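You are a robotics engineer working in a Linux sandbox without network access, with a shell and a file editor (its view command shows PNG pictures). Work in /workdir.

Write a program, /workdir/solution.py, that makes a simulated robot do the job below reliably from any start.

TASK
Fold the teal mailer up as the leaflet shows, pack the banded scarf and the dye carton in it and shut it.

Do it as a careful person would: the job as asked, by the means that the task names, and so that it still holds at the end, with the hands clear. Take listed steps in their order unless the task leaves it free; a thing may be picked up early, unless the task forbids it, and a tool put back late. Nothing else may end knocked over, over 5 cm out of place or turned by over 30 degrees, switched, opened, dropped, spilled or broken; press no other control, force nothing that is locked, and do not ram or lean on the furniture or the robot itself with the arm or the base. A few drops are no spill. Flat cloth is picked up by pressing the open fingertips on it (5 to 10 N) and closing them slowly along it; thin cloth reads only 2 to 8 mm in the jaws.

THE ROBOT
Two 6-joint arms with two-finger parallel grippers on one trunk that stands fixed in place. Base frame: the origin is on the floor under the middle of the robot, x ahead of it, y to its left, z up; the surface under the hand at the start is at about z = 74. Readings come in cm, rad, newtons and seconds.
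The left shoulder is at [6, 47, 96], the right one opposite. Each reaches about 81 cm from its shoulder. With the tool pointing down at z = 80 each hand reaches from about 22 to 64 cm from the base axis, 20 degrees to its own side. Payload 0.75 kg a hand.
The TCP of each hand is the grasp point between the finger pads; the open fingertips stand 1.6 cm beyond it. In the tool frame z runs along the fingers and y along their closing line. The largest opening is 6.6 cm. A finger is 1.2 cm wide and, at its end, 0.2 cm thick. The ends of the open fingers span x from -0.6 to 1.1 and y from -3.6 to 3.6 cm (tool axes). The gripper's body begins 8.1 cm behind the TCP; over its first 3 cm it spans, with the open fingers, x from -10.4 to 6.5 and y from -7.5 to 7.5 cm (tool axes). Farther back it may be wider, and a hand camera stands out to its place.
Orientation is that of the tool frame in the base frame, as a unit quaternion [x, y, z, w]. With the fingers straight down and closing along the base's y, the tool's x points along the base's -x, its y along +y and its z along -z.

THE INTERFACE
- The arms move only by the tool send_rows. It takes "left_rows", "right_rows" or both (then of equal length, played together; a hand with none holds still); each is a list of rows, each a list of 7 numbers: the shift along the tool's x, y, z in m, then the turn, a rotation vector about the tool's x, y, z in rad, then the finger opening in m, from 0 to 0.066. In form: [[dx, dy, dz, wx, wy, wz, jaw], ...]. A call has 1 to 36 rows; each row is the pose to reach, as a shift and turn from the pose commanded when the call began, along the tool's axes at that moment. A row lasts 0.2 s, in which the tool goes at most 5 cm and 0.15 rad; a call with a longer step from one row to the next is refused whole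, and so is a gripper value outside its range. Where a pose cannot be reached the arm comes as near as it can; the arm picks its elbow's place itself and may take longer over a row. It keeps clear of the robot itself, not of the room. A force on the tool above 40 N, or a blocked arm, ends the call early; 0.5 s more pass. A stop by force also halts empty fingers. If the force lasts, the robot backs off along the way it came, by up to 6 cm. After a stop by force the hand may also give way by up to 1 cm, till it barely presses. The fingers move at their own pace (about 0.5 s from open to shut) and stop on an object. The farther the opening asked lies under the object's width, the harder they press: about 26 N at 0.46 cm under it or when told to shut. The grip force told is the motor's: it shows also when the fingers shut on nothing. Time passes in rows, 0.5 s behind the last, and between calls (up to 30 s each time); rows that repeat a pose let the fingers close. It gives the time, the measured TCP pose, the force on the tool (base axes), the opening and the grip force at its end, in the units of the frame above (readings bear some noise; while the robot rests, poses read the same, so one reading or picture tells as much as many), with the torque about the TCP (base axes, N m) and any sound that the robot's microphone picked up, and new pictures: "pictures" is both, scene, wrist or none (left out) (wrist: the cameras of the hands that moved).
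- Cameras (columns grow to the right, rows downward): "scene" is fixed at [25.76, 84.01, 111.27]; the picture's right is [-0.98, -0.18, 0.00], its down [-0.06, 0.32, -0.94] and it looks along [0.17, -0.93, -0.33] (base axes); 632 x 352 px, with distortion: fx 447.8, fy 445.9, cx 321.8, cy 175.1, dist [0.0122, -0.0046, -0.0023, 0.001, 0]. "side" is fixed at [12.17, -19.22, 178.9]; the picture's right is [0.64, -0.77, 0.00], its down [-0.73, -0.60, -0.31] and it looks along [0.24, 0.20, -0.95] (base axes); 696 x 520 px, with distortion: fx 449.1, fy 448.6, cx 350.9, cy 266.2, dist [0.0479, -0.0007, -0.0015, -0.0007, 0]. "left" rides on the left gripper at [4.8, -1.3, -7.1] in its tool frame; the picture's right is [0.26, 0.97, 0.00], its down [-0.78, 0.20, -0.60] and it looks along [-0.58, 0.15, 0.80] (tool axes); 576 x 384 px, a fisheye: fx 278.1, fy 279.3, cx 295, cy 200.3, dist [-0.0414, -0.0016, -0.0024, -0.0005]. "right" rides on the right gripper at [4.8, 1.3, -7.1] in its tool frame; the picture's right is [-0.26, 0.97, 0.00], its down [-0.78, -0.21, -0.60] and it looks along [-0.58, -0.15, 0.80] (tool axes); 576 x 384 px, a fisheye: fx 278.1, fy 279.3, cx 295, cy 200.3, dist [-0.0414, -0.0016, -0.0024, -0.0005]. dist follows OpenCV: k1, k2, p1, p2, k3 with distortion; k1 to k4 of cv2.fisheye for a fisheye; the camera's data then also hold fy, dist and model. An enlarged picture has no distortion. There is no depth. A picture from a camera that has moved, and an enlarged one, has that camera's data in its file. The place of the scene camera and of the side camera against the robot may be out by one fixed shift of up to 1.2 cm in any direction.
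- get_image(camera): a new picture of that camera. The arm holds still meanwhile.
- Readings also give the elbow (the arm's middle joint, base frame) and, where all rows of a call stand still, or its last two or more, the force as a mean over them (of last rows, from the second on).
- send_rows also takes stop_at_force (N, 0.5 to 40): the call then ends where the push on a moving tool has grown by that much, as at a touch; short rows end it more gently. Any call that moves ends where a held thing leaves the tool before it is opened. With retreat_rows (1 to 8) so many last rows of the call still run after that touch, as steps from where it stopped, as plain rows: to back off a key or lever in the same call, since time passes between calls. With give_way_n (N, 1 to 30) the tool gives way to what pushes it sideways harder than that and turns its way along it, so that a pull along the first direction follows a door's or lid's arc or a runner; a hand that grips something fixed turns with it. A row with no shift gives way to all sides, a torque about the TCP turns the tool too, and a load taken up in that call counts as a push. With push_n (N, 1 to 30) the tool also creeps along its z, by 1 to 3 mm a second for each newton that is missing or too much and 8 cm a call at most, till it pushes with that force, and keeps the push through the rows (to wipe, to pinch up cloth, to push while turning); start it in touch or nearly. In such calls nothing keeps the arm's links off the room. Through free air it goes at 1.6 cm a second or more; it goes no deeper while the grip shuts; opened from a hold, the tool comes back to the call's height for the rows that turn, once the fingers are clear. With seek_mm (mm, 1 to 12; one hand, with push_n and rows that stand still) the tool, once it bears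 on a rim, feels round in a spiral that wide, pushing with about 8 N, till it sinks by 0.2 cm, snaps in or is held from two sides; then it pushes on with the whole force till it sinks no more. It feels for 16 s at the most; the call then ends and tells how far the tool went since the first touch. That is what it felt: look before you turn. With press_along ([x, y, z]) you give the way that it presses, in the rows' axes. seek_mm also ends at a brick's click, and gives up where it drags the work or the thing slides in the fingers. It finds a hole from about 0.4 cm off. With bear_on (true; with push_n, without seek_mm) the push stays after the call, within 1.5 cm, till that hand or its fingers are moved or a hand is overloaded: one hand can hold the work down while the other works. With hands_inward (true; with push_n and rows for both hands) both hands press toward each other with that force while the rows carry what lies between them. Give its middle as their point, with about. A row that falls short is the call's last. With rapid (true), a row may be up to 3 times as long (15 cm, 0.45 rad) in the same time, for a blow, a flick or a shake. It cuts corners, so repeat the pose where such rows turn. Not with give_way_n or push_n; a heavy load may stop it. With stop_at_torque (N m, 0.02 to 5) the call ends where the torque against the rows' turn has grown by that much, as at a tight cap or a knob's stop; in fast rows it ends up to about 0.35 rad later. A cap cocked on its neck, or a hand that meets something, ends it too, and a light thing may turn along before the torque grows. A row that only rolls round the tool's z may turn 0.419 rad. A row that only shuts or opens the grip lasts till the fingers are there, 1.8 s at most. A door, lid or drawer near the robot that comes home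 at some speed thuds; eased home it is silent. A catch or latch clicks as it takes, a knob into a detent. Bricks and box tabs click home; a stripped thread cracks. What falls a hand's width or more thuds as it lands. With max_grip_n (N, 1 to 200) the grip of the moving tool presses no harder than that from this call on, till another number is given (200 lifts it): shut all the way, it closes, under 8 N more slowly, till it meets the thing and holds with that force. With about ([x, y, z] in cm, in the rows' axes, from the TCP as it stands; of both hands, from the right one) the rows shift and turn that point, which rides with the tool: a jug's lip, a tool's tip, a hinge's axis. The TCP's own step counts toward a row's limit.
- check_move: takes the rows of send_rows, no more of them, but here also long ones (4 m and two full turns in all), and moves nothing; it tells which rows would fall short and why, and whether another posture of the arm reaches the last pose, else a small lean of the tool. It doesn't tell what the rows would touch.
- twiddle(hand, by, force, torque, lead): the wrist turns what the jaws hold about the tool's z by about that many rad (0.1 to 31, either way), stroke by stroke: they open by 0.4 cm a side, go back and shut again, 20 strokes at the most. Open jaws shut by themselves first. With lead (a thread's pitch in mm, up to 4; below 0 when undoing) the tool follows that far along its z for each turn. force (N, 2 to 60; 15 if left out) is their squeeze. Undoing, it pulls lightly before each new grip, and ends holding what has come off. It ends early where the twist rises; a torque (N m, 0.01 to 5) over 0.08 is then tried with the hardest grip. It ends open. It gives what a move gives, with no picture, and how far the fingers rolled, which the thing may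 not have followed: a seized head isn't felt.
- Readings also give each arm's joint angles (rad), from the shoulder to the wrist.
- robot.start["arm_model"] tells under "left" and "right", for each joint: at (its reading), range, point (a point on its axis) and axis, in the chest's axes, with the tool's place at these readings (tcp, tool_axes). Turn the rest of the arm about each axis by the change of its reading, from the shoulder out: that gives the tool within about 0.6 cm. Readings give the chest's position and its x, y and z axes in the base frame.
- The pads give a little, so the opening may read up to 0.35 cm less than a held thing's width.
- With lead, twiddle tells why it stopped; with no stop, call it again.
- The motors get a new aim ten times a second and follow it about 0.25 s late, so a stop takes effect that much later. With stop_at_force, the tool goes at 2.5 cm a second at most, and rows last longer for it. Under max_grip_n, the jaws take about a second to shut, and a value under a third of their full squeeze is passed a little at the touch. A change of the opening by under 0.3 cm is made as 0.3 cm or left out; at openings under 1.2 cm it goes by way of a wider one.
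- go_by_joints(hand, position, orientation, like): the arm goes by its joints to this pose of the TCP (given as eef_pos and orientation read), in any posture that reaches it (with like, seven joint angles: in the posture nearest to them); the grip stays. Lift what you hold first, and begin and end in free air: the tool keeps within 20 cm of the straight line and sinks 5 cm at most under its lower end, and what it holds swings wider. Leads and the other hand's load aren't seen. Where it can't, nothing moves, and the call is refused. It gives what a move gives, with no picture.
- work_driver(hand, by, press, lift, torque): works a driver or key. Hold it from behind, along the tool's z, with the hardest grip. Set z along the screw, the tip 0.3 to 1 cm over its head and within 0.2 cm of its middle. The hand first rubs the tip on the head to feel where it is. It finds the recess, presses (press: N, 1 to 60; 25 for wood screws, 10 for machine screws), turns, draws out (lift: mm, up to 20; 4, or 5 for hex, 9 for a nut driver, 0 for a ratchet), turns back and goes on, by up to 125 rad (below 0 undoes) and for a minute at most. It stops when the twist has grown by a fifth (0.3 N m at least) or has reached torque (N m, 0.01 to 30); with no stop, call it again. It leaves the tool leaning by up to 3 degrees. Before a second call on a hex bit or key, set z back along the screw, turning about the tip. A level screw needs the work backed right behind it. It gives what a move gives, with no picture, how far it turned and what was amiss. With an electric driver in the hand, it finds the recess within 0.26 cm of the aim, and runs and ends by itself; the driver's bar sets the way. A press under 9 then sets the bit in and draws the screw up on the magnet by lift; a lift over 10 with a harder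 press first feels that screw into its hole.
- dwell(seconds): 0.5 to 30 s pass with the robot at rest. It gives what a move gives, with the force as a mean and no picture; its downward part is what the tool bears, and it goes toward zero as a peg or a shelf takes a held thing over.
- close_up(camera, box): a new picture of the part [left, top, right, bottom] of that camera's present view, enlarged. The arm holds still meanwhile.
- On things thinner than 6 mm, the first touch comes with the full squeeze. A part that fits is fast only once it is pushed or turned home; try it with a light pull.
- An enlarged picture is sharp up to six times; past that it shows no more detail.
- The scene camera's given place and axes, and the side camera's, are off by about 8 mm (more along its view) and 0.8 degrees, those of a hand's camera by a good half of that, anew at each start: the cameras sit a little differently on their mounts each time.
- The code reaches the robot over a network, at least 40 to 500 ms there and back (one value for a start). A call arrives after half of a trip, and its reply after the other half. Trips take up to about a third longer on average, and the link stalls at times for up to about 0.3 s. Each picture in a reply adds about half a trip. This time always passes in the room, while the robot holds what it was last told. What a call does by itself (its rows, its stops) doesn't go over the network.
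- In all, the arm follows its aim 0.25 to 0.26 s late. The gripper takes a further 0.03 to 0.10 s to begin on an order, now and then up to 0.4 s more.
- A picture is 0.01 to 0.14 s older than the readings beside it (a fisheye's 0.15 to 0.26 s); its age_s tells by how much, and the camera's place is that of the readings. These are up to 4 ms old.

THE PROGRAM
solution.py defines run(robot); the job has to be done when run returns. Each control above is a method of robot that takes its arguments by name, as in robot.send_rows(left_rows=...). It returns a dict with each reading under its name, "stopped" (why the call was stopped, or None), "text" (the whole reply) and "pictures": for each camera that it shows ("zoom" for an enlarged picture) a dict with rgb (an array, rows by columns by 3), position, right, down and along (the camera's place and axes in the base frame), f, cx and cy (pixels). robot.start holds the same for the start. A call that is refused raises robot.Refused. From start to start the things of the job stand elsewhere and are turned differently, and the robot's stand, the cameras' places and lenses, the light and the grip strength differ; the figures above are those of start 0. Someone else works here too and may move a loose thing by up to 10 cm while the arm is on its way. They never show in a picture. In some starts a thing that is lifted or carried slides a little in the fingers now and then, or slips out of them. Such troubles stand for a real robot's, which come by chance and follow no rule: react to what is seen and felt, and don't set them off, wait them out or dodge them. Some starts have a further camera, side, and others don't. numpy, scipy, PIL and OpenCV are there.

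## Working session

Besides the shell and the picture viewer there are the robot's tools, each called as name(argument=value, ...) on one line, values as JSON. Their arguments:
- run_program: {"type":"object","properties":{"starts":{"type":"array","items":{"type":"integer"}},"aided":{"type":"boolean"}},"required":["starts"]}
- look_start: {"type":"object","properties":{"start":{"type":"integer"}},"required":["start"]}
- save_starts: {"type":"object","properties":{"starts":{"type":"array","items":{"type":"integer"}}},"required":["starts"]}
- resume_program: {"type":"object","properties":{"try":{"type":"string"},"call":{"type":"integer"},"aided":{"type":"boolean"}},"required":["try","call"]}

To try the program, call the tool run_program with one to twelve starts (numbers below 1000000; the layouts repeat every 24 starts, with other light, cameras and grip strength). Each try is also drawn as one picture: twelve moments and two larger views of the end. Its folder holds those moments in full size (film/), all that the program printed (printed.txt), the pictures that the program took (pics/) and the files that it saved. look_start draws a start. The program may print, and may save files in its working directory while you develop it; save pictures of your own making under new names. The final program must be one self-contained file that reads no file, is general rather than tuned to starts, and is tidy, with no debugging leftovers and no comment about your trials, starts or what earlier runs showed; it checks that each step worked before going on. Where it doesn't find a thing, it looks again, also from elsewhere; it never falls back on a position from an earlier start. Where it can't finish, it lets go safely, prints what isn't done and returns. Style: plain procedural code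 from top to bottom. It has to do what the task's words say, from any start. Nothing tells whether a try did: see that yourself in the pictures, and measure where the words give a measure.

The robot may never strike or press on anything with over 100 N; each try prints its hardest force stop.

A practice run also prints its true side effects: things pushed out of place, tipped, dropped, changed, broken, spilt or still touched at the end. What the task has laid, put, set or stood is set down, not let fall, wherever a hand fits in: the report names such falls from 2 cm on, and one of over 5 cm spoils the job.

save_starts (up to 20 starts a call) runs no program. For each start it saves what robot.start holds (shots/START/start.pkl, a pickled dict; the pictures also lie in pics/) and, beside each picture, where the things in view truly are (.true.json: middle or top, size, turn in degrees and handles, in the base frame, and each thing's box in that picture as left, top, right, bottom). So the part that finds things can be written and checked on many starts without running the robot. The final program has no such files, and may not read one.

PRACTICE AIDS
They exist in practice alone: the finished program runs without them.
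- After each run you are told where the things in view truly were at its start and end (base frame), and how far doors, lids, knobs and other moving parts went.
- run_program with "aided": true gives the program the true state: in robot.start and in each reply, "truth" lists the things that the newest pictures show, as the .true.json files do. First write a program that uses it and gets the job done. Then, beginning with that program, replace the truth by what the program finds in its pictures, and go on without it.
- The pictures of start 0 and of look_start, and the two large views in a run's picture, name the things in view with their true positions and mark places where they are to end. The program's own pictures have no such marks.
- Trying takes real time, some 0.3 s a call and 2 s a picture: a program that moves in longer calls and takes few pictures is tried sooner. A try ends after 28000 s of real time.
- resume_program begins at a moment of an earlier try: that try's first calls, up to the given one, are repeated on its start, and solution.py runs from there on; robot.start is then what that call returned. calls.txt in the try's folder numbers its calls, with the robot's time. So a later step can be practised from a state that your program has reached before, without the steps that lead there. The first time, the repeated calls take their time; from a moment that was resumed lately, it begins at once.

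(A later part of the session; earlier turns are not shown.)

```bash
cd /workdir; sed -n 520,1080p solution.py
```

```text
def colours(cam):
    """Which pixels show the teal card, and which the wooden table."""
    r, g, b = cv2.split(cv2.GaussianBlur(cam["rgb"].astype(np.float32), (0, 0), 0.8))
    warmth = (r - b) / (r + b + 20) * (r > 70)
    return (g - r > 0.17 * (g + r + 10)) & (b < 1.25 * g), warmth > 0.55 * np.median(np.r_[warmth[warmth > 0.12], 0.25])


def pick(image, uv):
    """The image's nearest pixels, and 0 outside it."""
    u, v = np.rint(uv[..., 0]).astype(int), np.rint(uv[..., 1]).astype(int)
    return np.pad(image, 1)[np.clip(v + 1, 0, image.shape[0] + 1), np.clip(u + 1, 0, image.shape[1] + 1)]


def search_pose(cams):
    """The pose, anywhere before the robot, at which most of the mailer falls on teal and least on the table."""
    points = folded(SURFACE, W.angle)
    signs = [cv2.blur(np.subtract(*colours(cam), dtype=np.float32), (5, 5)) for cam in cams]

    def ranked(xs, ys, yaws, stride):
        places = np.array([(x, y, 0) for x in xs for y in ys])
        found = []
        for yaw in yaws:
            world = in_world(points[::stride], (0, 0, yaw)) + places[:, None]
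            score = sum(pick(sign, project(cam, world)).mean(1) for cam, sign in zip(cams, signs))
            found.append((score.max() / len(cams), (*places[score.argmax(), :2], yaw)))
        return sorted(found, reverse=True)
    steps = np.linspace(-1, 1, 7)
    coarse = ranked(np.arange(20, 54, 2.0), np.arange(-20, 42, 2.0), np.radians(np.arange(-270, 90, 10)), 3)
    score, pose = max(ranked(x + 2 * steps, y + 2 * steps, yaw + 0.1 * steps, 1)[0] for _, (x, y, yaw) in coarse[:5])
    return np.array(pose), score


def fit_arms(views):
    """The joints' offsets and the blank's pose that best explain where the hands were seen to be against the blank."""
    def misses(x):
        out = [3 * x[3:], 0.01 * (x[:3] - W.pose)]
        for hand, q, p, rot in views:
            p1, r1 = forward(W.arm[hand], q + x[3:].reshape(2, 6)[HANDS.index(hand)])[:2]
            out += [p1 - in_world(p, x[:3]), 10 * turn_of(r1 @ (mailer_axes(x[:3]) @ rot).T)]
        return np.concatenate(out)
    fit = least_squares(misses, np.r_[W.pose, W.arm["left"].offset, W.arm["right"].offset], loss="soft_l1", f_scale=0.3)
    W.pose = fit.x[:3]
    for arm, offset in zip(W.arm.values(), fit.x[3:].reshape(2, 6)):
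        p, rot = forward(arm, inverse(arm, *arm.goal, arm.q + arm.offset)[0] - arm.offset + offset)[:2]
        arm.goal, arm.offset = (p, rot), offset
    return np.sqrt(np.mean(fit.fun[15:] ** 2))


def sight_blank(hand, cam):
    """The hand's joints and its true pose in the mailer's frame, from its picture of the flat blank; None if unsure."""
    arm, pose = W.arm[hand], W.pose
    true, count, _ = fit_flat(cam, pose)
    if count < 250:
        found = search_pose([cam])[0]
        again, more, _ = fit_flat(cam, found)
        if more > count:
            true, count, pose = again, more, found
    rot = true["R"] @ arm.mount[1].T
    place = (true["position"] - rot @ arm.mount[0] - in_world([0, 0, 0], pose)) @ mailer_axes(pose)
    return (hand, arm.q.copy(), place, mailer_axes(pose).T @ rot) if count > 120 else None


# ---------------------------------------------------------------- following the mailer while it is folded

NAMES = list(PANELS)
FLAP_SHAPES = ((0, 0, 0), (0, 8, 20), (18, 4, 20), (35, 4, 21), (50, 8, 25), (45, 30, 35), (52, 55, 58), (52, 72, 10), (90, 90, 90))


def make_edges():
    """A map of the flat blank's panels, 0.1 cm a pixel; points on their outlines, with normal, panel and whether cut."""
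    labels, found = np.full((640, 640), -1, np.int32), []
    shapes = [(i, PANELS[name][3]) for i, name in enumerate(NAMES)] + [(-1, slot) for slot in SLOTS]
    for i, outline in shapes:
        cv2.fillPoly(labels, [np.int32((np.array(outline) * 10 + 320) * 16)], i, shift=4)
    for i, outline in shapes:
        for a, b in zip(np.array(outline), np.roll(outline, -1, 0)):
            length = np.linalg.norm(b - a)
            normal = np.array([b[1] - a[1], a[0] - b[0]]) / length
            for q in np.linspace(a, b, 2 * int(length / 0.45) + 1)[1::2]:
                if not (abs(q[0]) > 22.2 and 1.6 < abs(q[1]) < 4.3):
                    beside = labels[tuple(np.rint((q + 0.12 * normal) * 10 + 320).astype(int)[::-1])]
                    found.append(([*q, HALF], [*normal, 0], max(i, 0), beside in (-1, max(i, 0))))
    return labels, *map(np.array, zip(*found))


LABELS, EDGE_POINT, EDGE_NORMAL, EDGE_PANEL, EDGE_CUT = make_edges()


def hangs_on(name, crease):
    return name == crease or name != "base" and hangs_on(PANELS[name][0], crease)


MOVES = np.array([[hangs_on(name, crease) for crease in NAMES] for name in NAMES])
RIMS = [np.vstack([np.linspace([*a, z], [*b, z], 1 + int(np.hypot(*np.subtract(a, b)) / 2.5), endpoint=False)
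                   for a, b in zip(p[3], p[3][1:] + p[3][:1])]) for p in PANELS.values() for z in (HALF,)]


def prepared(cam):
    """The camera with what the fit needs: how teal each pixel is, and whether it is card (1), hand (0) or neither (-1)."""
    rgb = cv2.GaussianBlur(cam["rgb"].astype(np.float32), (0, 0), 0.7)
    card = colours(cam)[0]
    dark = cv2.morphologyEx(np.uint8((rgb.max(2) < 70) & ~card), cv2.MORPH_OPEN, np.ones((5, 5)))
    known = cv2.erode(1 - dark, np.ones((7, 7)), borderValue=0)
    return dict(cam, teal=np.clip(rgb[..., 1] - rgb[..., 0], 0, None), known=known, sign=known * (2.0 * card - 1))


def world_frames(state):
    """Turns and shifts of all panels in the base frame. A state is the pose, then the crease angles in degrees."""
    rots, shifts = map(np.array, zip(*panel_frames(dict(zip(NAMES, state[3:]))).values()))
    return mailer_axes(state) @ rots, in_world(shifts, state)


def first_hit(rots, shifts, eye, points, skip=None):
    """How far behind each point its line of sight meets a panel; below 0 the point is hidden."""
    start, way = np.einsum("pi,pij->pj", eye - shifts, rots)[:, None], (points - eye) @ rots
    t = (HALF - start[..., 2]) / (way[..., 2] + 1e-9)
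    u, v = (np.clip((start[..., k] + t * way[..., k]) * 10 + 320.5, 0, 639).astype(int) for k in (0, 1))
    panel = np.arange(len(NAMES))[:, None]
    return (np.where((LABELS[v, u] == panel) & (panel != skip) & (t > 0), t, np.inf).min(0) - 1) * np.linalg.norm(points - eye, axis=1)


def match_edges(cam, rots, shifts, reach):
    """For each edge point at which the teal must end: place, panel, miss in pixels (nan: not found), and its gradient."""
    eye, rot = cam["position"], rots[EDGE_PANEL]
    middle, normal, face = np.einsum("nij,nj->ni", rot, EDGE_POINT) + shifts[EDGE_PANEL], np.einsum("nij,nj->ni", rot, EDGE_NORMAL), rot[..., 2]
    view, along = (eye - middle) / np.linalg.norm(eye - middle, axis=1)[:, None], np.cross(face, normal)
    side = np.sign(np.sum(face * view, 1))[:, None]
    out = np.cross(along, view) * side
    out /= np.linalg.norm(out, axis=1)[:, None]
    behind = first_hit(rots, shifts, eye, middle + 0.35 * out)
    use = (first_hit(rots, shifts, eye, middle - 0.3 * normal, EDGE_PANEL) > -0.1) & (
        np.isinf(behind) | EDGE_CUT & (behind > 0.3) & (np.sum(normal * view, 1) > 0.3))
    points = (middle + HALF * np.where(EDGE_CUT[:, None], side * face, out))[use]
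    uv, n = edge_normals(cam, points, along[use], out[use])
    seen, strength = find_drop(cam["teal"], uv, n, reach, 0.5)
    miss = np.where((strength > 6) & (pick(cam["known"], seen) > 0), np.sum((seen - uv) * n, 1), np.nan)
    gradient = np.stack([np.sum((project(cam, points + d) - uv) * n, 1) for d in np.eye(3) / 100], 1) * 100
    keep = pick(cam["known"], uv) > 0
    return points[keep], EDGE_PANEL[use][keep], miss[keep], gradient[keep]


def refine(cams, state, slack, reaches):
    """Moves the state so that the model's edges fall on those seen. Slack tells how freely each of its numbers moves."""
    prior = state
    for reach in reaches:
        rots, shifts = world_frames(state)
        points, panel, miss, gradient = map(np.concatenate, zip(*[match_edges(cam, rots, shifts, reach) for cam in cams]))
        axes = np.array([UP] + [rot @ [*PANELS[name][2], 0] * np.pi / 180 for name, rot in zip(NAMES[1:], rots[1:])])
        pivots = np.array([rot @ [*(PANELS[name][1] or (0, 0)), HALF] for name, rot in zip(NAMES, rots)]) + shifts
        turns = (np.cross(points, gradient) @ axes.T - gradient @ np.cross(axes, pivots).T) * MOVES[panel]
        jac = np.column_stack([gradient[:, :2], turns[:, 0], 0 * miss, turns[:, 1:]])
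        jac, miss, step = np.nan_to_num(jac[np.isfinite(miss)]), miss[np.isfinite(miss)], np.zeros(len(state))
        for _ in range(3):
            weighted = jac.T / (1 + ((miss - jac @ step) / (0.3 * reach)) ** 2) / (3 * reach)
            step = np.linalg.solve(weighted @ jac + np.diag(slack ** -2.0), weighted @ miss + (prior - state) / slack ** 2)
        state = state + step
    return state


def agreement(cams, state):
    """How well the mailer in this state explains the pictures, by the area it covers and by its edges."""
    rots, shifts = world_frames(state)
    total, points = 0, np.vstack([rim @ rot.T + shift for rim, rot, shift in zip(RIMS, rots, shifts)])
    for cam in cams:
        mask = np.zeros(cam["sign"].shape, np.uint8)
        for rim in np.split(np.int32(project(cam, points) * 4), np.cumsum([len(rim) for rim in RIMS])[:-1]):
            cv2.fillPoly(mask, [rim], 1, shift=2)
        total += cam["sign"][mask > 0].sum() / 25
        total += np.sum(np.nan_to_num(1.5 / (1 + (match_edges(cam, rots, shifts, 4)[2] / 2.5) ** 4)) - 0.5)
    return total


def with_angles(state, names, angles):
    state = state.copy()
    state[[3 + NAMES.index(name) for name in names]] = angles
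    return state


def side_flap(hand):
    return [f"{hand} {part}" for part in ("outer", "top", "inner")]


def settled(state):
    """The state within what the box allows: a rolled-in side wall holds its ears square and the walls near upright."""
    angle = dict(zip(NAMES, state[3:]))
    for hand in HANDS:
        if angle[hand + " outer"] > 82 and sum(angle[name] for name in side_flap(hand)) > 255:
            state = with_angles(state, side_flap(hand) + [hand + " front ear", hand + " back ear"], 90)
            state = with_angles(state, ["front", "back"], np.clip([angle["front"], angle["back"]], 85, 92))
    return with_angles(state, ["lid"], min(angle["lid"], 91))


def search_creases(cams, state, creases, gain):
    """Tries other angles for these creases, one after the other, and takes those that agree better by gain."""
    groups = [([name], np.arange(-12, 115, 9)) for name in NAMES[1:] if not name.endswith(("outer", "top", "inner"))]
    groups += [(side_flap(hand), FLAP_SHAPES) for hand in HANDS]
    if W.angle["tuck"] > 30:
        groups.append((["lid", "tuck"], [(lid, 90) for lid in (60, 70, 80, 90)]))
    for names, shapes in groups:
        if names[0] in creases:
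            slack = with_angles(np.full(len(state), 1e-4), names, 15)
            tries = sorted((settled(with_angles(state, names, shape)) for shape in shapes), key=lambda s: -agreement(cams, s))
            best = max((settled(refine(cams, s, slack, (8, 4))) for s in tries[:3]), key=lambda s: agreement(cams, s))
            if agreement(cams, best) > agreement(cams, state) + gain:
                state = best
    return state


def track(cams, changed=()):
    """Brings the mailer's pose and crease angles up to date from pictures. The changed creases may stand at any angle."""
    cams, angles = [prepared(cam) for cam in cams], [W.angle[name] for name in NAMES]
    rigid, slack = (np.r_[3, 3, 0.2, np.full(len(NAMES), degrees)] for degrees in (1e-4, 3))
    found, jump = [], pose_change(search_pose(cams)[0], W.pose)
    jump[2] = (jump[2] + np.pi / 2) % np.pi - np.pi / 2      # the shut box looks the same when turned half round
    for pose in (W.pose, W.pose + jump):
        state = search_creases(cams, refine(cams, np.r_[pose, angles], rigid, (20, 12, 6)), changed, 2)
        found.append(settled(refine(cams, state, with_angles(slack, changed, 10), (10, 6, 4, 3))))
    state = found[int(agreement(cams, found[1]) > agreement(cams, found[0]) + 15)]
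    if len(cams) > 1:
        state = settled(refine(cams, search_creases(cams, state, NAMES, 8), slack, (6, 4, 3)))
    W.pose, W.angle = state[:3], dict(zip(NAMES, state[3:]))


# ---------------------------------------------------------------- poses in the mailer's frame
# Every pose is written for the left hand and the mailer's left side. The right hand takes its mirror image.

def leaning(azimuth, tilt, housing):
    """Tool axes: the fingers point toward azimuth, tilted from straight down; the housing faces its own azimuth."""
    a = np.radians(azimuth)
    return about([np.sin(a), -np.cos(a), 0], tilt) @ about(UP, housing) @ np.diag([-1.0, 1, -1])


def spot(hand, point, lean, jaw, finger=0, force=(0, 0, 0)):
    """The pose with a fingertip (finger 0: the middle of both) at point. The lean may also be given as tool axes."""
    rot = lean if np.ndim(lean) == 2 else leaning(*lean)
    p = np.asarray(point, float) - rot @ fingertip(jaw, finger)
    flip, axes = np.array([-SIDE[hand], 1, 1]), mailer_axes()
    return Pose(in_world(p * flip), axes @ (rot * flip[:, None] * flip[[1, 0, 2]]), jaw, axes @ (np.array(force) * flip),
                finger * flip[0])


def flap_frame(hand, name, angle):
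    """A panel's turn and shift when it is folded to angle; a dict gives the angles of several creases."""
    angles = {key: W.angle[key.replace("left", hand)] for key in PANELS}
    return panel_frames({**angles, **(angle if isinstance(angle, dict) else {name: angle})})[name]


def flap_point(hand, name, angle, along, radius, gap=0.1):
    """The point that lies radius from a flap's crease and gap off its outer face."""
    _, point, direction, _ = PANELS[name]
    rot, shift = flap_frame(hand, name, angle)
    return rot @ ([*point, -gap] + radius * np.cross(UP, [*direction, 0]) + along * np.abs([*direction, 0])) + shift


def on_flap(hand, name, angle, along, radius, lean, jaw, finger=0, push=0, bear=0, gap=0.1):
    """A fingertip on the outer face of a flap: it pushes the flap on, and bears toward its crease."""
    force = flap_frame(hand, name, angle)[0] @ (push * UP - bear * np.cross(UP, [*PANELS[name][2], 0]))
    return spot(hand, flap_point(hand, name, angle, along, radius, gap), lean, jaw, finger, force)


def shifted(pose, shift):
    return pose._replace(p=pose.p + shift)


def present(hand, jaw=None):
    arm = W.arm[hand]
    return Pose(*arm.goal, arm.jaw if jaw is None else jaw)


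def carried(pose, goal):
    """The pose that a hand has when the mailer, and the hand with it, has gone to goal."""
    swing = mailer_axes(goal) @ mailer_axes().T
    return pose._replace(p=in_world(in_mailer(pose.p), goal), rot=swing @ pose.rot, force=swing @ pose.force)


def viewpoint(hand, point, lean):
    """A pose to look from. It follows the mailer as far as the arms reach well."""
    return carried(spot(hand, point, lean, OPEN), np.clip(W.pose, (34, 3, np.radians(-100)), (39, 21, np.radians(-75))))


def home(hand):
    """Beside the mailer and above it, with the camera on it."""
    return viewpoint(hand, (-18, -1, 18), (0, 8, 0))


def look(*hands, changed=()):
    """Brings the mailer's pose and crease angles up to date. The changed creases may stand at any angle."""
    fly(**{hand: [home(hand)] for hand in hands})
    cams = pictures(*hands)
    track(cams, changed)
    for hand, cam in zip(hands, cams):
        if hand + " wing" in changed and W.angle[hand + " wing"] < UPRIGHT:      # the far camera tends to read it low
            track([cam], changed)
    return cams


def look_while_held(hand, changed=()):
    """A look with the free hand, once the other holds the mailer. It must still be where that hand went for it."""
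    before = W.pose
    look(hand, changed=changed)
    if np.abs(pose_change(W.pose, before) * [1, 1, 15]).max() > 1.5:
        raise Blocked("the mailer has moved")


def go(hand, *poses, **options):
    play({hand: poses}, **options)


def wait(seconds):
    take_readings(W.robot.dwell(seconds=seconds))


# ---------------------------------------------------------------- holding the mailer still

def hold(hand, place, lean, jaw=0.0, force=10, height=0.4, way=()):
    """Presses the mailer on the table with the fingertips; less hard where the arm is stiff, and leaning more far out."""
    def at(z, down=0):
        return spot(hand, (*place, height + z), (lean[0], tilt, lean[2]), jaw, force=(0, 0, -down))
    for tilt in lean[1] + np.arange(0, 13, 3):
        if posture(W.arm[hand], at(0))[0][1] < np.radians(63):
            break
    fly(**{hand: [*way, at(9), at(2)]})
    go(hand, at(0.5), speed=0.7, free=True)
    go(hand, at(0), at(0, force / 2), speed=0.4)
    go(hand, at(0, force * np.interp(np.linalg.norm(W.reply[hand + "_force"]), (16, 27), (1, 0.5))), speed=0.4)


def hold_side_flap(hand):
    hold(hand, (-18, 0), (-30, 27, 150), OPEN, 9)


def hold_side_wall(hand, force=7, inward=1.0):
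    """Presses on the side wall's top; farther inward if the fingers slide off it."""
    for more in (0, 0.6, 1.2):
        hold(hand, (inward + more - 9, -2.5), (0, 54, 180), 4.0, force, 7.0, [spot(hand, (-19, -2, 17), (0, 30, 150), 4.0)])
        if tool_pose(hand)[0][2] > W.arm[hand].goal[0][2] - 0.8:
            return
        let_go(hand)
    raise Blocked("the fingers slide off the side wall")


def let_go(hand, height=9):
    go(hand, present(hand), shifted(present(hand), UP), speed=1)
    go(hand, shifted(present(hand), (height - 1) * UP), free=True)


def at_front_wall(hand, x, y, z, jaw, down=0):
    return spot(hand, (x, y, z), (0, 32, 180), jaw, force=(0, 0, -down))


def pinch_front_wall(hand, down=5):
    fly(**{hand: [at_front_wall(hand, -15, -6, 16, 3.5), at_front_wall(hand, -5.5, -5.8, 8.5, 3.5)]})
    go(hand, at_front_wall(hand, -3.6, -5.65, 4, 3.5), speed=1, free=True)
    go(hand, at_front_wall(hand, -3.6, -5.65, 4, 0), speed=0.1, hold=3)
    go(hand, at_front_wall(hand, -3.6, -5.65, 4, 0, down), speed=0.5)


def free_front_wall(hand):
    go(hand, present(hand), speed=1)
    go(hand, present(hand, 3.5), hold=2)
    go(hand, at_front_wall(hand, -5.5, -5.8, 8.5, 3.5), at_front_wall(hand, -15, -6, 16, 3.5), free=True)


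# ---------------------------------------------------------------- front wall, back wall and ears

def lift_edge(hand, name, along, radius, lean, finger, arc):
    """Sets an open finger on the table beside a low flap, bears against the flap's edge and leads it up the arc."""
    def beside(gap, height, down=0, bear=0, angle=0):
        angles = {**dict.fromkeys(PANELS, 0), name: angle}
        pose = on_flap(hand, name, angles, along, radius + gap, lean, 6.0, finger, bear=bear, gap=-height)
        return pose._replace(force=pose.force - down * UP)

    def deeper(pose):
        return shifted(pose, rise * pose.rot[:, 2])
    rise = np.clip(flap_point(hand, name, {}, along, radius, 0)[2], 0.15, 1.5)
    fly(**{hand: [beside(0.7, 8), beside(0.7, 2.5)]})
    for down, bear in ((2, 6), (3, 7.5), (1, 6), (4, 8)):
        go(hand, beside(0.7, 0.6), speed=0.7, free=True)
        go(hand, beside(0.7, 0, down), beside(0, 0, down), beside(0, 0, down / 2, bear), speed=0.15)
        go(hand, beside(0, 0, 0, bear), deeper(beside(0, 0, 0, bear, 13 + np.degrees(rise / radius))), speed=0.3)
        if W.reply[hand + "_finger_force"] > 1.2:
            go(hand, *map(deeper, arc), speed=0.5, hold=8)
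            break
        go(hand, beside(0.7, 5), beside(0.7, 2), speed=1)
    if W.reply[hand + "_finger_force"] < 0.4:
        raise Blocked("the finger slips off the flap's edge")


def loosen_ear(wall):
    """Bends the left ear of a flat wall up, so that a finger can get under it."""
    name, lean = f"left {wall} ear", (0, 5, 90)
    y, place, grip = {"back": (8.3, 4.5, (20, 30, 90)), "front": (-8.0, -4.5, (8, 26, 40))}[wall]
    hold("right", (-6.5, place), grip)
    look_while_held("left")
    arc = [on_flap("left", name, a, y, 5.17, lean, 6.0, 1, bear=b, gap=0) for a, b in ((22, 5.5), (38, 4.5))]
    lift_edge("left", name, y, 5.17, lean, 1, arc)
    go("left", *[on_flap("left", name, a, y, r, lean, 6.0, 1, gap=0) for a, r in ((38, 5.5), (30, 6.5), (40, 9))], speed=1)
    let_go("right")


def raise_wall(wall):
    """Slides a finger under the loosened ear and on under the wall, and swings the wall up."""
    place, grip, lean, track, arc = {
        "back": ((-4.5, 0.3), (52, 37, 25), (-15, 57, 75), ((-15.2, 9.5), (-13.5, 9.8), (-9.6, 10.4)),
                 ((10, -8, 5.0, (-12, 56, 68)), (25, -7.3, 5.4, (-8, 62, 60)), (45, -7, 5.6, (-11, 79, 35)),
                  (70, -7, 5.6, (-13, 79, 14)), (85, -7, 5.6, (-14, 76, 7)), (100, -7, 5.6, (-14, 73, 0)))),
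        "front": ((-4.3, -0.4), (0, 31, 15), (-12, 57, 80), ((-15.2, -9.3), (-13.5, -9.5), (-9.6, -10.1)),
                  ((11, -8.3, 4.7, (-12, 59, 85)), (25, -7.6, 4.9, (-12, 65, 88)), (42, -7.3, 5.1, (-8, 70, 92)),
                   (65, -7.3, 5.2, (-2, 70, 95)), (88, -7.3, 5.2, (5, 65, 95))))}[wall]
    hold("right", place, grip)
    look_while_held("left", [f"left {wall} ear"])
    start, y = track[0], track[0][1]
    fly(left=[spot("left", (-18, y, 9), (0, 25, 80), OPEN, 1), spot("left", (-16, y, 1.7), lean, OPEN, 1)])
    go("left", spot("left", (*start, 0.5), lean, OPEN, 1), speed=0.6, free=True)
    go("left", *[spot("left", (*point, 0.42), lean, OPEN, 1) for point in track[1:]], speed=0.7)
    poses = [on_flap("left", wall, a, x, r, way, OPEN, 1) for a, x, r, way in arc]
    go("left", *poses, speed=1.2, hold=10)
    go("left", *poses[:1:-1], on_flap("left", wall, 36, -19, 5.6, arc[2][3], OPEN, 1), speed=1.5)
    fly(left=[spot("left", (-20, y / 2, 13), (0, 45, 50), OPEN)])
    let_go("right", 12)


def crease_front_wall():
    """Folds the half-raised front wall far inward and holds it there, so that it springs back to upright."""
    def at_edge(angle, tilt, push=1):
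        pose = on_flap("left", "front", angle, -2.6, 6.2, (90, tilt, 0), 6.0, -1, push)
        return shifted(pose, 1.3 * pose.rot[:, 2])

    def on_face(angle, radius, push=0, bear=0):
        return on_flap("left", "front", angle, -2.6, radius, (90, 20, 0), 6.0, -1, push, bear)
    hold_side_flap("right")
    look_while_held("left")
    angle = W.angle["front"]
    before = shifted(at_edge(angle, 9, 0), -0.9 * mailer_axes()[:, 1])
    fly(left=[shifted(before, 6 * UP), before])
    go("left", *[at_edge(a, t) for a, t in ((angle, 9), (55, 15), (70, 20)) if a >= angle],
       *[on_face(*k) for k in ((85, 5.0, 2, 0), (105, 5.0, 2, 1), (125, 5.1, 3, 2), (140, 5.2, 3, 1), (150, 5.2, 3, 1))],
       speed=0.8)
    wait(SETTING)
    go("left", *[on_face(a, 5.3) for a in (145, 130, 110, 90, 78)], spot("left", (-2.6, -8, 11), (90, 20, 0), 6.0, -1), speed=1.5)
    let_go("right")


def behind_back_wall(hand, angle, x, push=0, bear=0):
    lean = [np.interp(angle, (45, 70, 90, 110, 150), k) for k in ((-10, -25, -40, -60, -68), (68, 76, 70, 60, 58),
                                                                  (48, 5, -28, -58, -62))]
    return on_flap(hand, "back", angle, x, np.interp(angle, (50, 120, 158), (5.8, 5.0, 5.6)), lean, OPEN, 1, push, bear)


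def crease_back_wall():
    """Folds the half-raised back wall far inward and holds it there, so that it springs back to upright."""
    hold_side_flap("right")
    look_while_held("left")
    angle = min(W.angle["back"] + 1.2 * min(W.angle["left back ear"], 0), 75) - 8      # clear behind the ear's tip
    fly(left=[spot("left", (-20, 3, 13), (0, 45, 35), OPEN), behind_back_wall("left", angle, -19)])
    go("left", behind_back_wall("left", angle, -7.3), speed=2)
    go("left", *[behind_back_wall("left", a, -7.3, push, bear)
                 for a, push, bear in ((70, 1, 0), (90, 1, 1), (110, 2, 2), (130, 2, 2), (145, 3, 1), (158, 3, 1))], speed=1)
    wait(2.5 * SETTING)
    go("left", *[behind_back_wall("left", a, -7.3) for a in (150, 130, 110, 90, 70)], behind_back_wall("left", 70, -19),
       speed=1.5)
    fly(left=[spot("left", (-20, 3, 13), (0, 45, 10), OPEN)])
    let_go("right")


def fold_ear(hand, wall):
    """Pushes an ear of a raised wall far inward and holds it there, so that it springs back to square."""
    name, y = f"left {wall} ear", {"back": 7.6, "front": -7.6}[wall]
    leans = {"back": ((5, 50, 90), (8, 51, 95), (14, 54, 105)), "front": ((0, 45, 110), (0, 45, 110), (-14, 52, 120))}[wall]

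    def at(angle, radius=None, push=0, upright=None):
        lean = [np.interp(angle, (45, 80, 163), k) for k in zip(*leans)]
        angles = {name: angle, wall: upright or min(W.angle[wall], 88)}
        return on_flap(hand, name, angles, y, radius or np.interp(angle, (0, 145), (4.55, 4.3)), lean, 0, push=push, gap=0.2)
    hold_side_flap(OTHER[hand])
    look_while_held(hand)
    start = min(W.angle[f"{hand} {wall} ear"], 40)
    fly(**{hand: [spot(hand, (-18, y * 0.6, 9), leans[0], 0), shifted(at(start - 14, 7.5), 1.5 * UP), at(start - 14, 7.5)]})
    go(hand, at(start - 25), speed=1, free=True)
    go(hand, *[at(a, push=1) for a in (start + 15, 55, 80)], *[at(a, push=1, upright=88) for a in (120, 145, 163)], speed=1)
    wait(SETTING)
    go(hand, *[at(a, upright=90) for a in (145, 120, 80)], spot(hand, (-13, y * 0.2, 5), leans[0], 0),
       spot(hand, (-17, 0, 11), leans[0], 0), speed=1.5)
    let_go(OTHER[hand])


def straighten_walls():
    """Pushes the back and the front wall upright again after the work on their ears."""
    def behind(angle, x):
        lean = [np.interp(angle, (60, 75, 91), k) for k in ((-15, -20, -25), (70, 72, 72), (30, 15, 0))]
        return on_flap("right", "back", angle, x, 5.0, lean, OPEN, 1)
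    hold_side_flap("left")
    look_while_held("right")
    if W.angle["back"] < UPRIGHT:
        start = W.angle["back"] - 10
        fly(right=[spot("right", (-20, 5, 11), (0, 50, 50), OPEN, 1), behind(start, -19)])
        go("right", behind(start, -7.3), speed=2, free=True)
        go("right", behind(80, -7.3), behind(93, -7.3), speed=0.7, hold=20)
        go("right", behind(75, -7.3), behind(75, -19), spot("right", (-20, 2, 11), (0, 50, 50), OPEN, 1), speed=1.5)
    if W.angle["front"] < UPRIGHT:
        lean = (60, 22, 0)
        outside = on_flap("right", "front", W.angle["front"] - 12, -4.5, 5.0, lean, 5.0, -1)
        fly(right=[spot("right", (-14, -7, 13), lean, 5.0, -1), shifted(outside, 5 * UP), outside])
        go("right", on_flap("right", "front", 95, -4.5, 5.0, lean, 5.0, -1), speed=0.7, hold=5)
        go("right", outside, shifted(outside, 5 * UP), spot("right", (-14, -7, 13), lean, 5.0, -1), speed=1.5)
    let_go("left")


# ---------------------------------------------------------------- the side walls

ROLL_AT = -0.8


def curl(outer, top, inner):
    return {"left outer": outer, "left top": top, "left inner": inner}


def across(tilt):
    """The lean with the jaws across the side wall, tilted outward."""
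    return np.degrees(np.arctan2(6, tilt)), np.hypot(6, tilt), -90


def at_flap_end(hand, angles, depth, lean, jaw, finger, bear=0, out=0):
    pose = on_flap(hand, "left inner", curl(*angles), ROLL_AT, 6.0 + out, lean, jaw, finger, bear=bear, gap=0)
    return shifted(pose, -depth * UP)


def loosen_side(hand):
    """Bends the end of a flat side flap up, so that a finger can get under it."""
    lean = (0, 20, -85)
    arc = [at_flap_end(hand, (0, top, inner), 0, (0, tilt, -85), 6.0, -1, bear)
           for top, inner, tilt, bear in ((12, 14, 8, 5.5), (13, 32, 14, 5), (13, 47, 18, 4.5))]
    lift_edge(hand, "left inner", ROLL_AT, 6.0, (0, 5, -85), -1, arc)
    go(hand, at_flap_end(hand, (0, 13, 44), 0, lean, 6.0, -1, out=0.5), at_flap_end(hand, (0, 10, 35), 0, lean, 6.0, -1, out=1.6),
       spot(hand, (-23.3, ROLL_AT, 3), lean, 6.0, -1), speed=1)


def raise_side(hand):
    """Gets the shut fingers under the loosened side flap, swings it up and lets it spring back half way."""
    lean = (0, 20, -85)

    def under(angles, jaw):
        return on_flap(hand, "left inner", curl(*angles), ROLL_AT, 4.4, lean, jaw, 1)
    go(hand, spot(hand, (-23.3, ROLL_AT, 3), lean, 0, -1), hold=2)
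    go(hand, spot(hand, (-22.8, ROLL_AT, 0.6), lean, 0, 1), speed=0.7, free=True)
    go(hand, spot(hand, (-22.1, ROLL_AT, 0.6), lean, 0, 1),
       *[at_flap_end(hand, a, depth, lean, 0, 1) for a, depth in (((2, 8, 30), 2.3), ((20, 8, 33), 2.0), ((45, 8, 33), 1.7))],
       speed=0.6)
    go(hand, under((62, 7, 30), 3), under((82, 7, 30), 5.5), speed=1, hold=3)
    go(hand, under((60, 3, 25), 5.5), *[at_flap_end(hand, a, depth, lean, 5.5, 1)
                                        for a, depth in (((45, 0, 19), 1.5), ((33, 0, 19), 1.0), ((33, 0, 19), -3))],
       speed=1.2, free=True)


def roll_side(hand):
    """Pushes the half-raised side flap upright, and breaks its top crease over the ears."""
    lean = (*across(18)[:2], -85)

    def pressing(angles, radius, inward, down, jaw):
        return spot(hand, flap_point(hand, "left inner", curl(*angles), ROLL_AT, radius), lean, jaw, 1, (inward, 0, -down))
```

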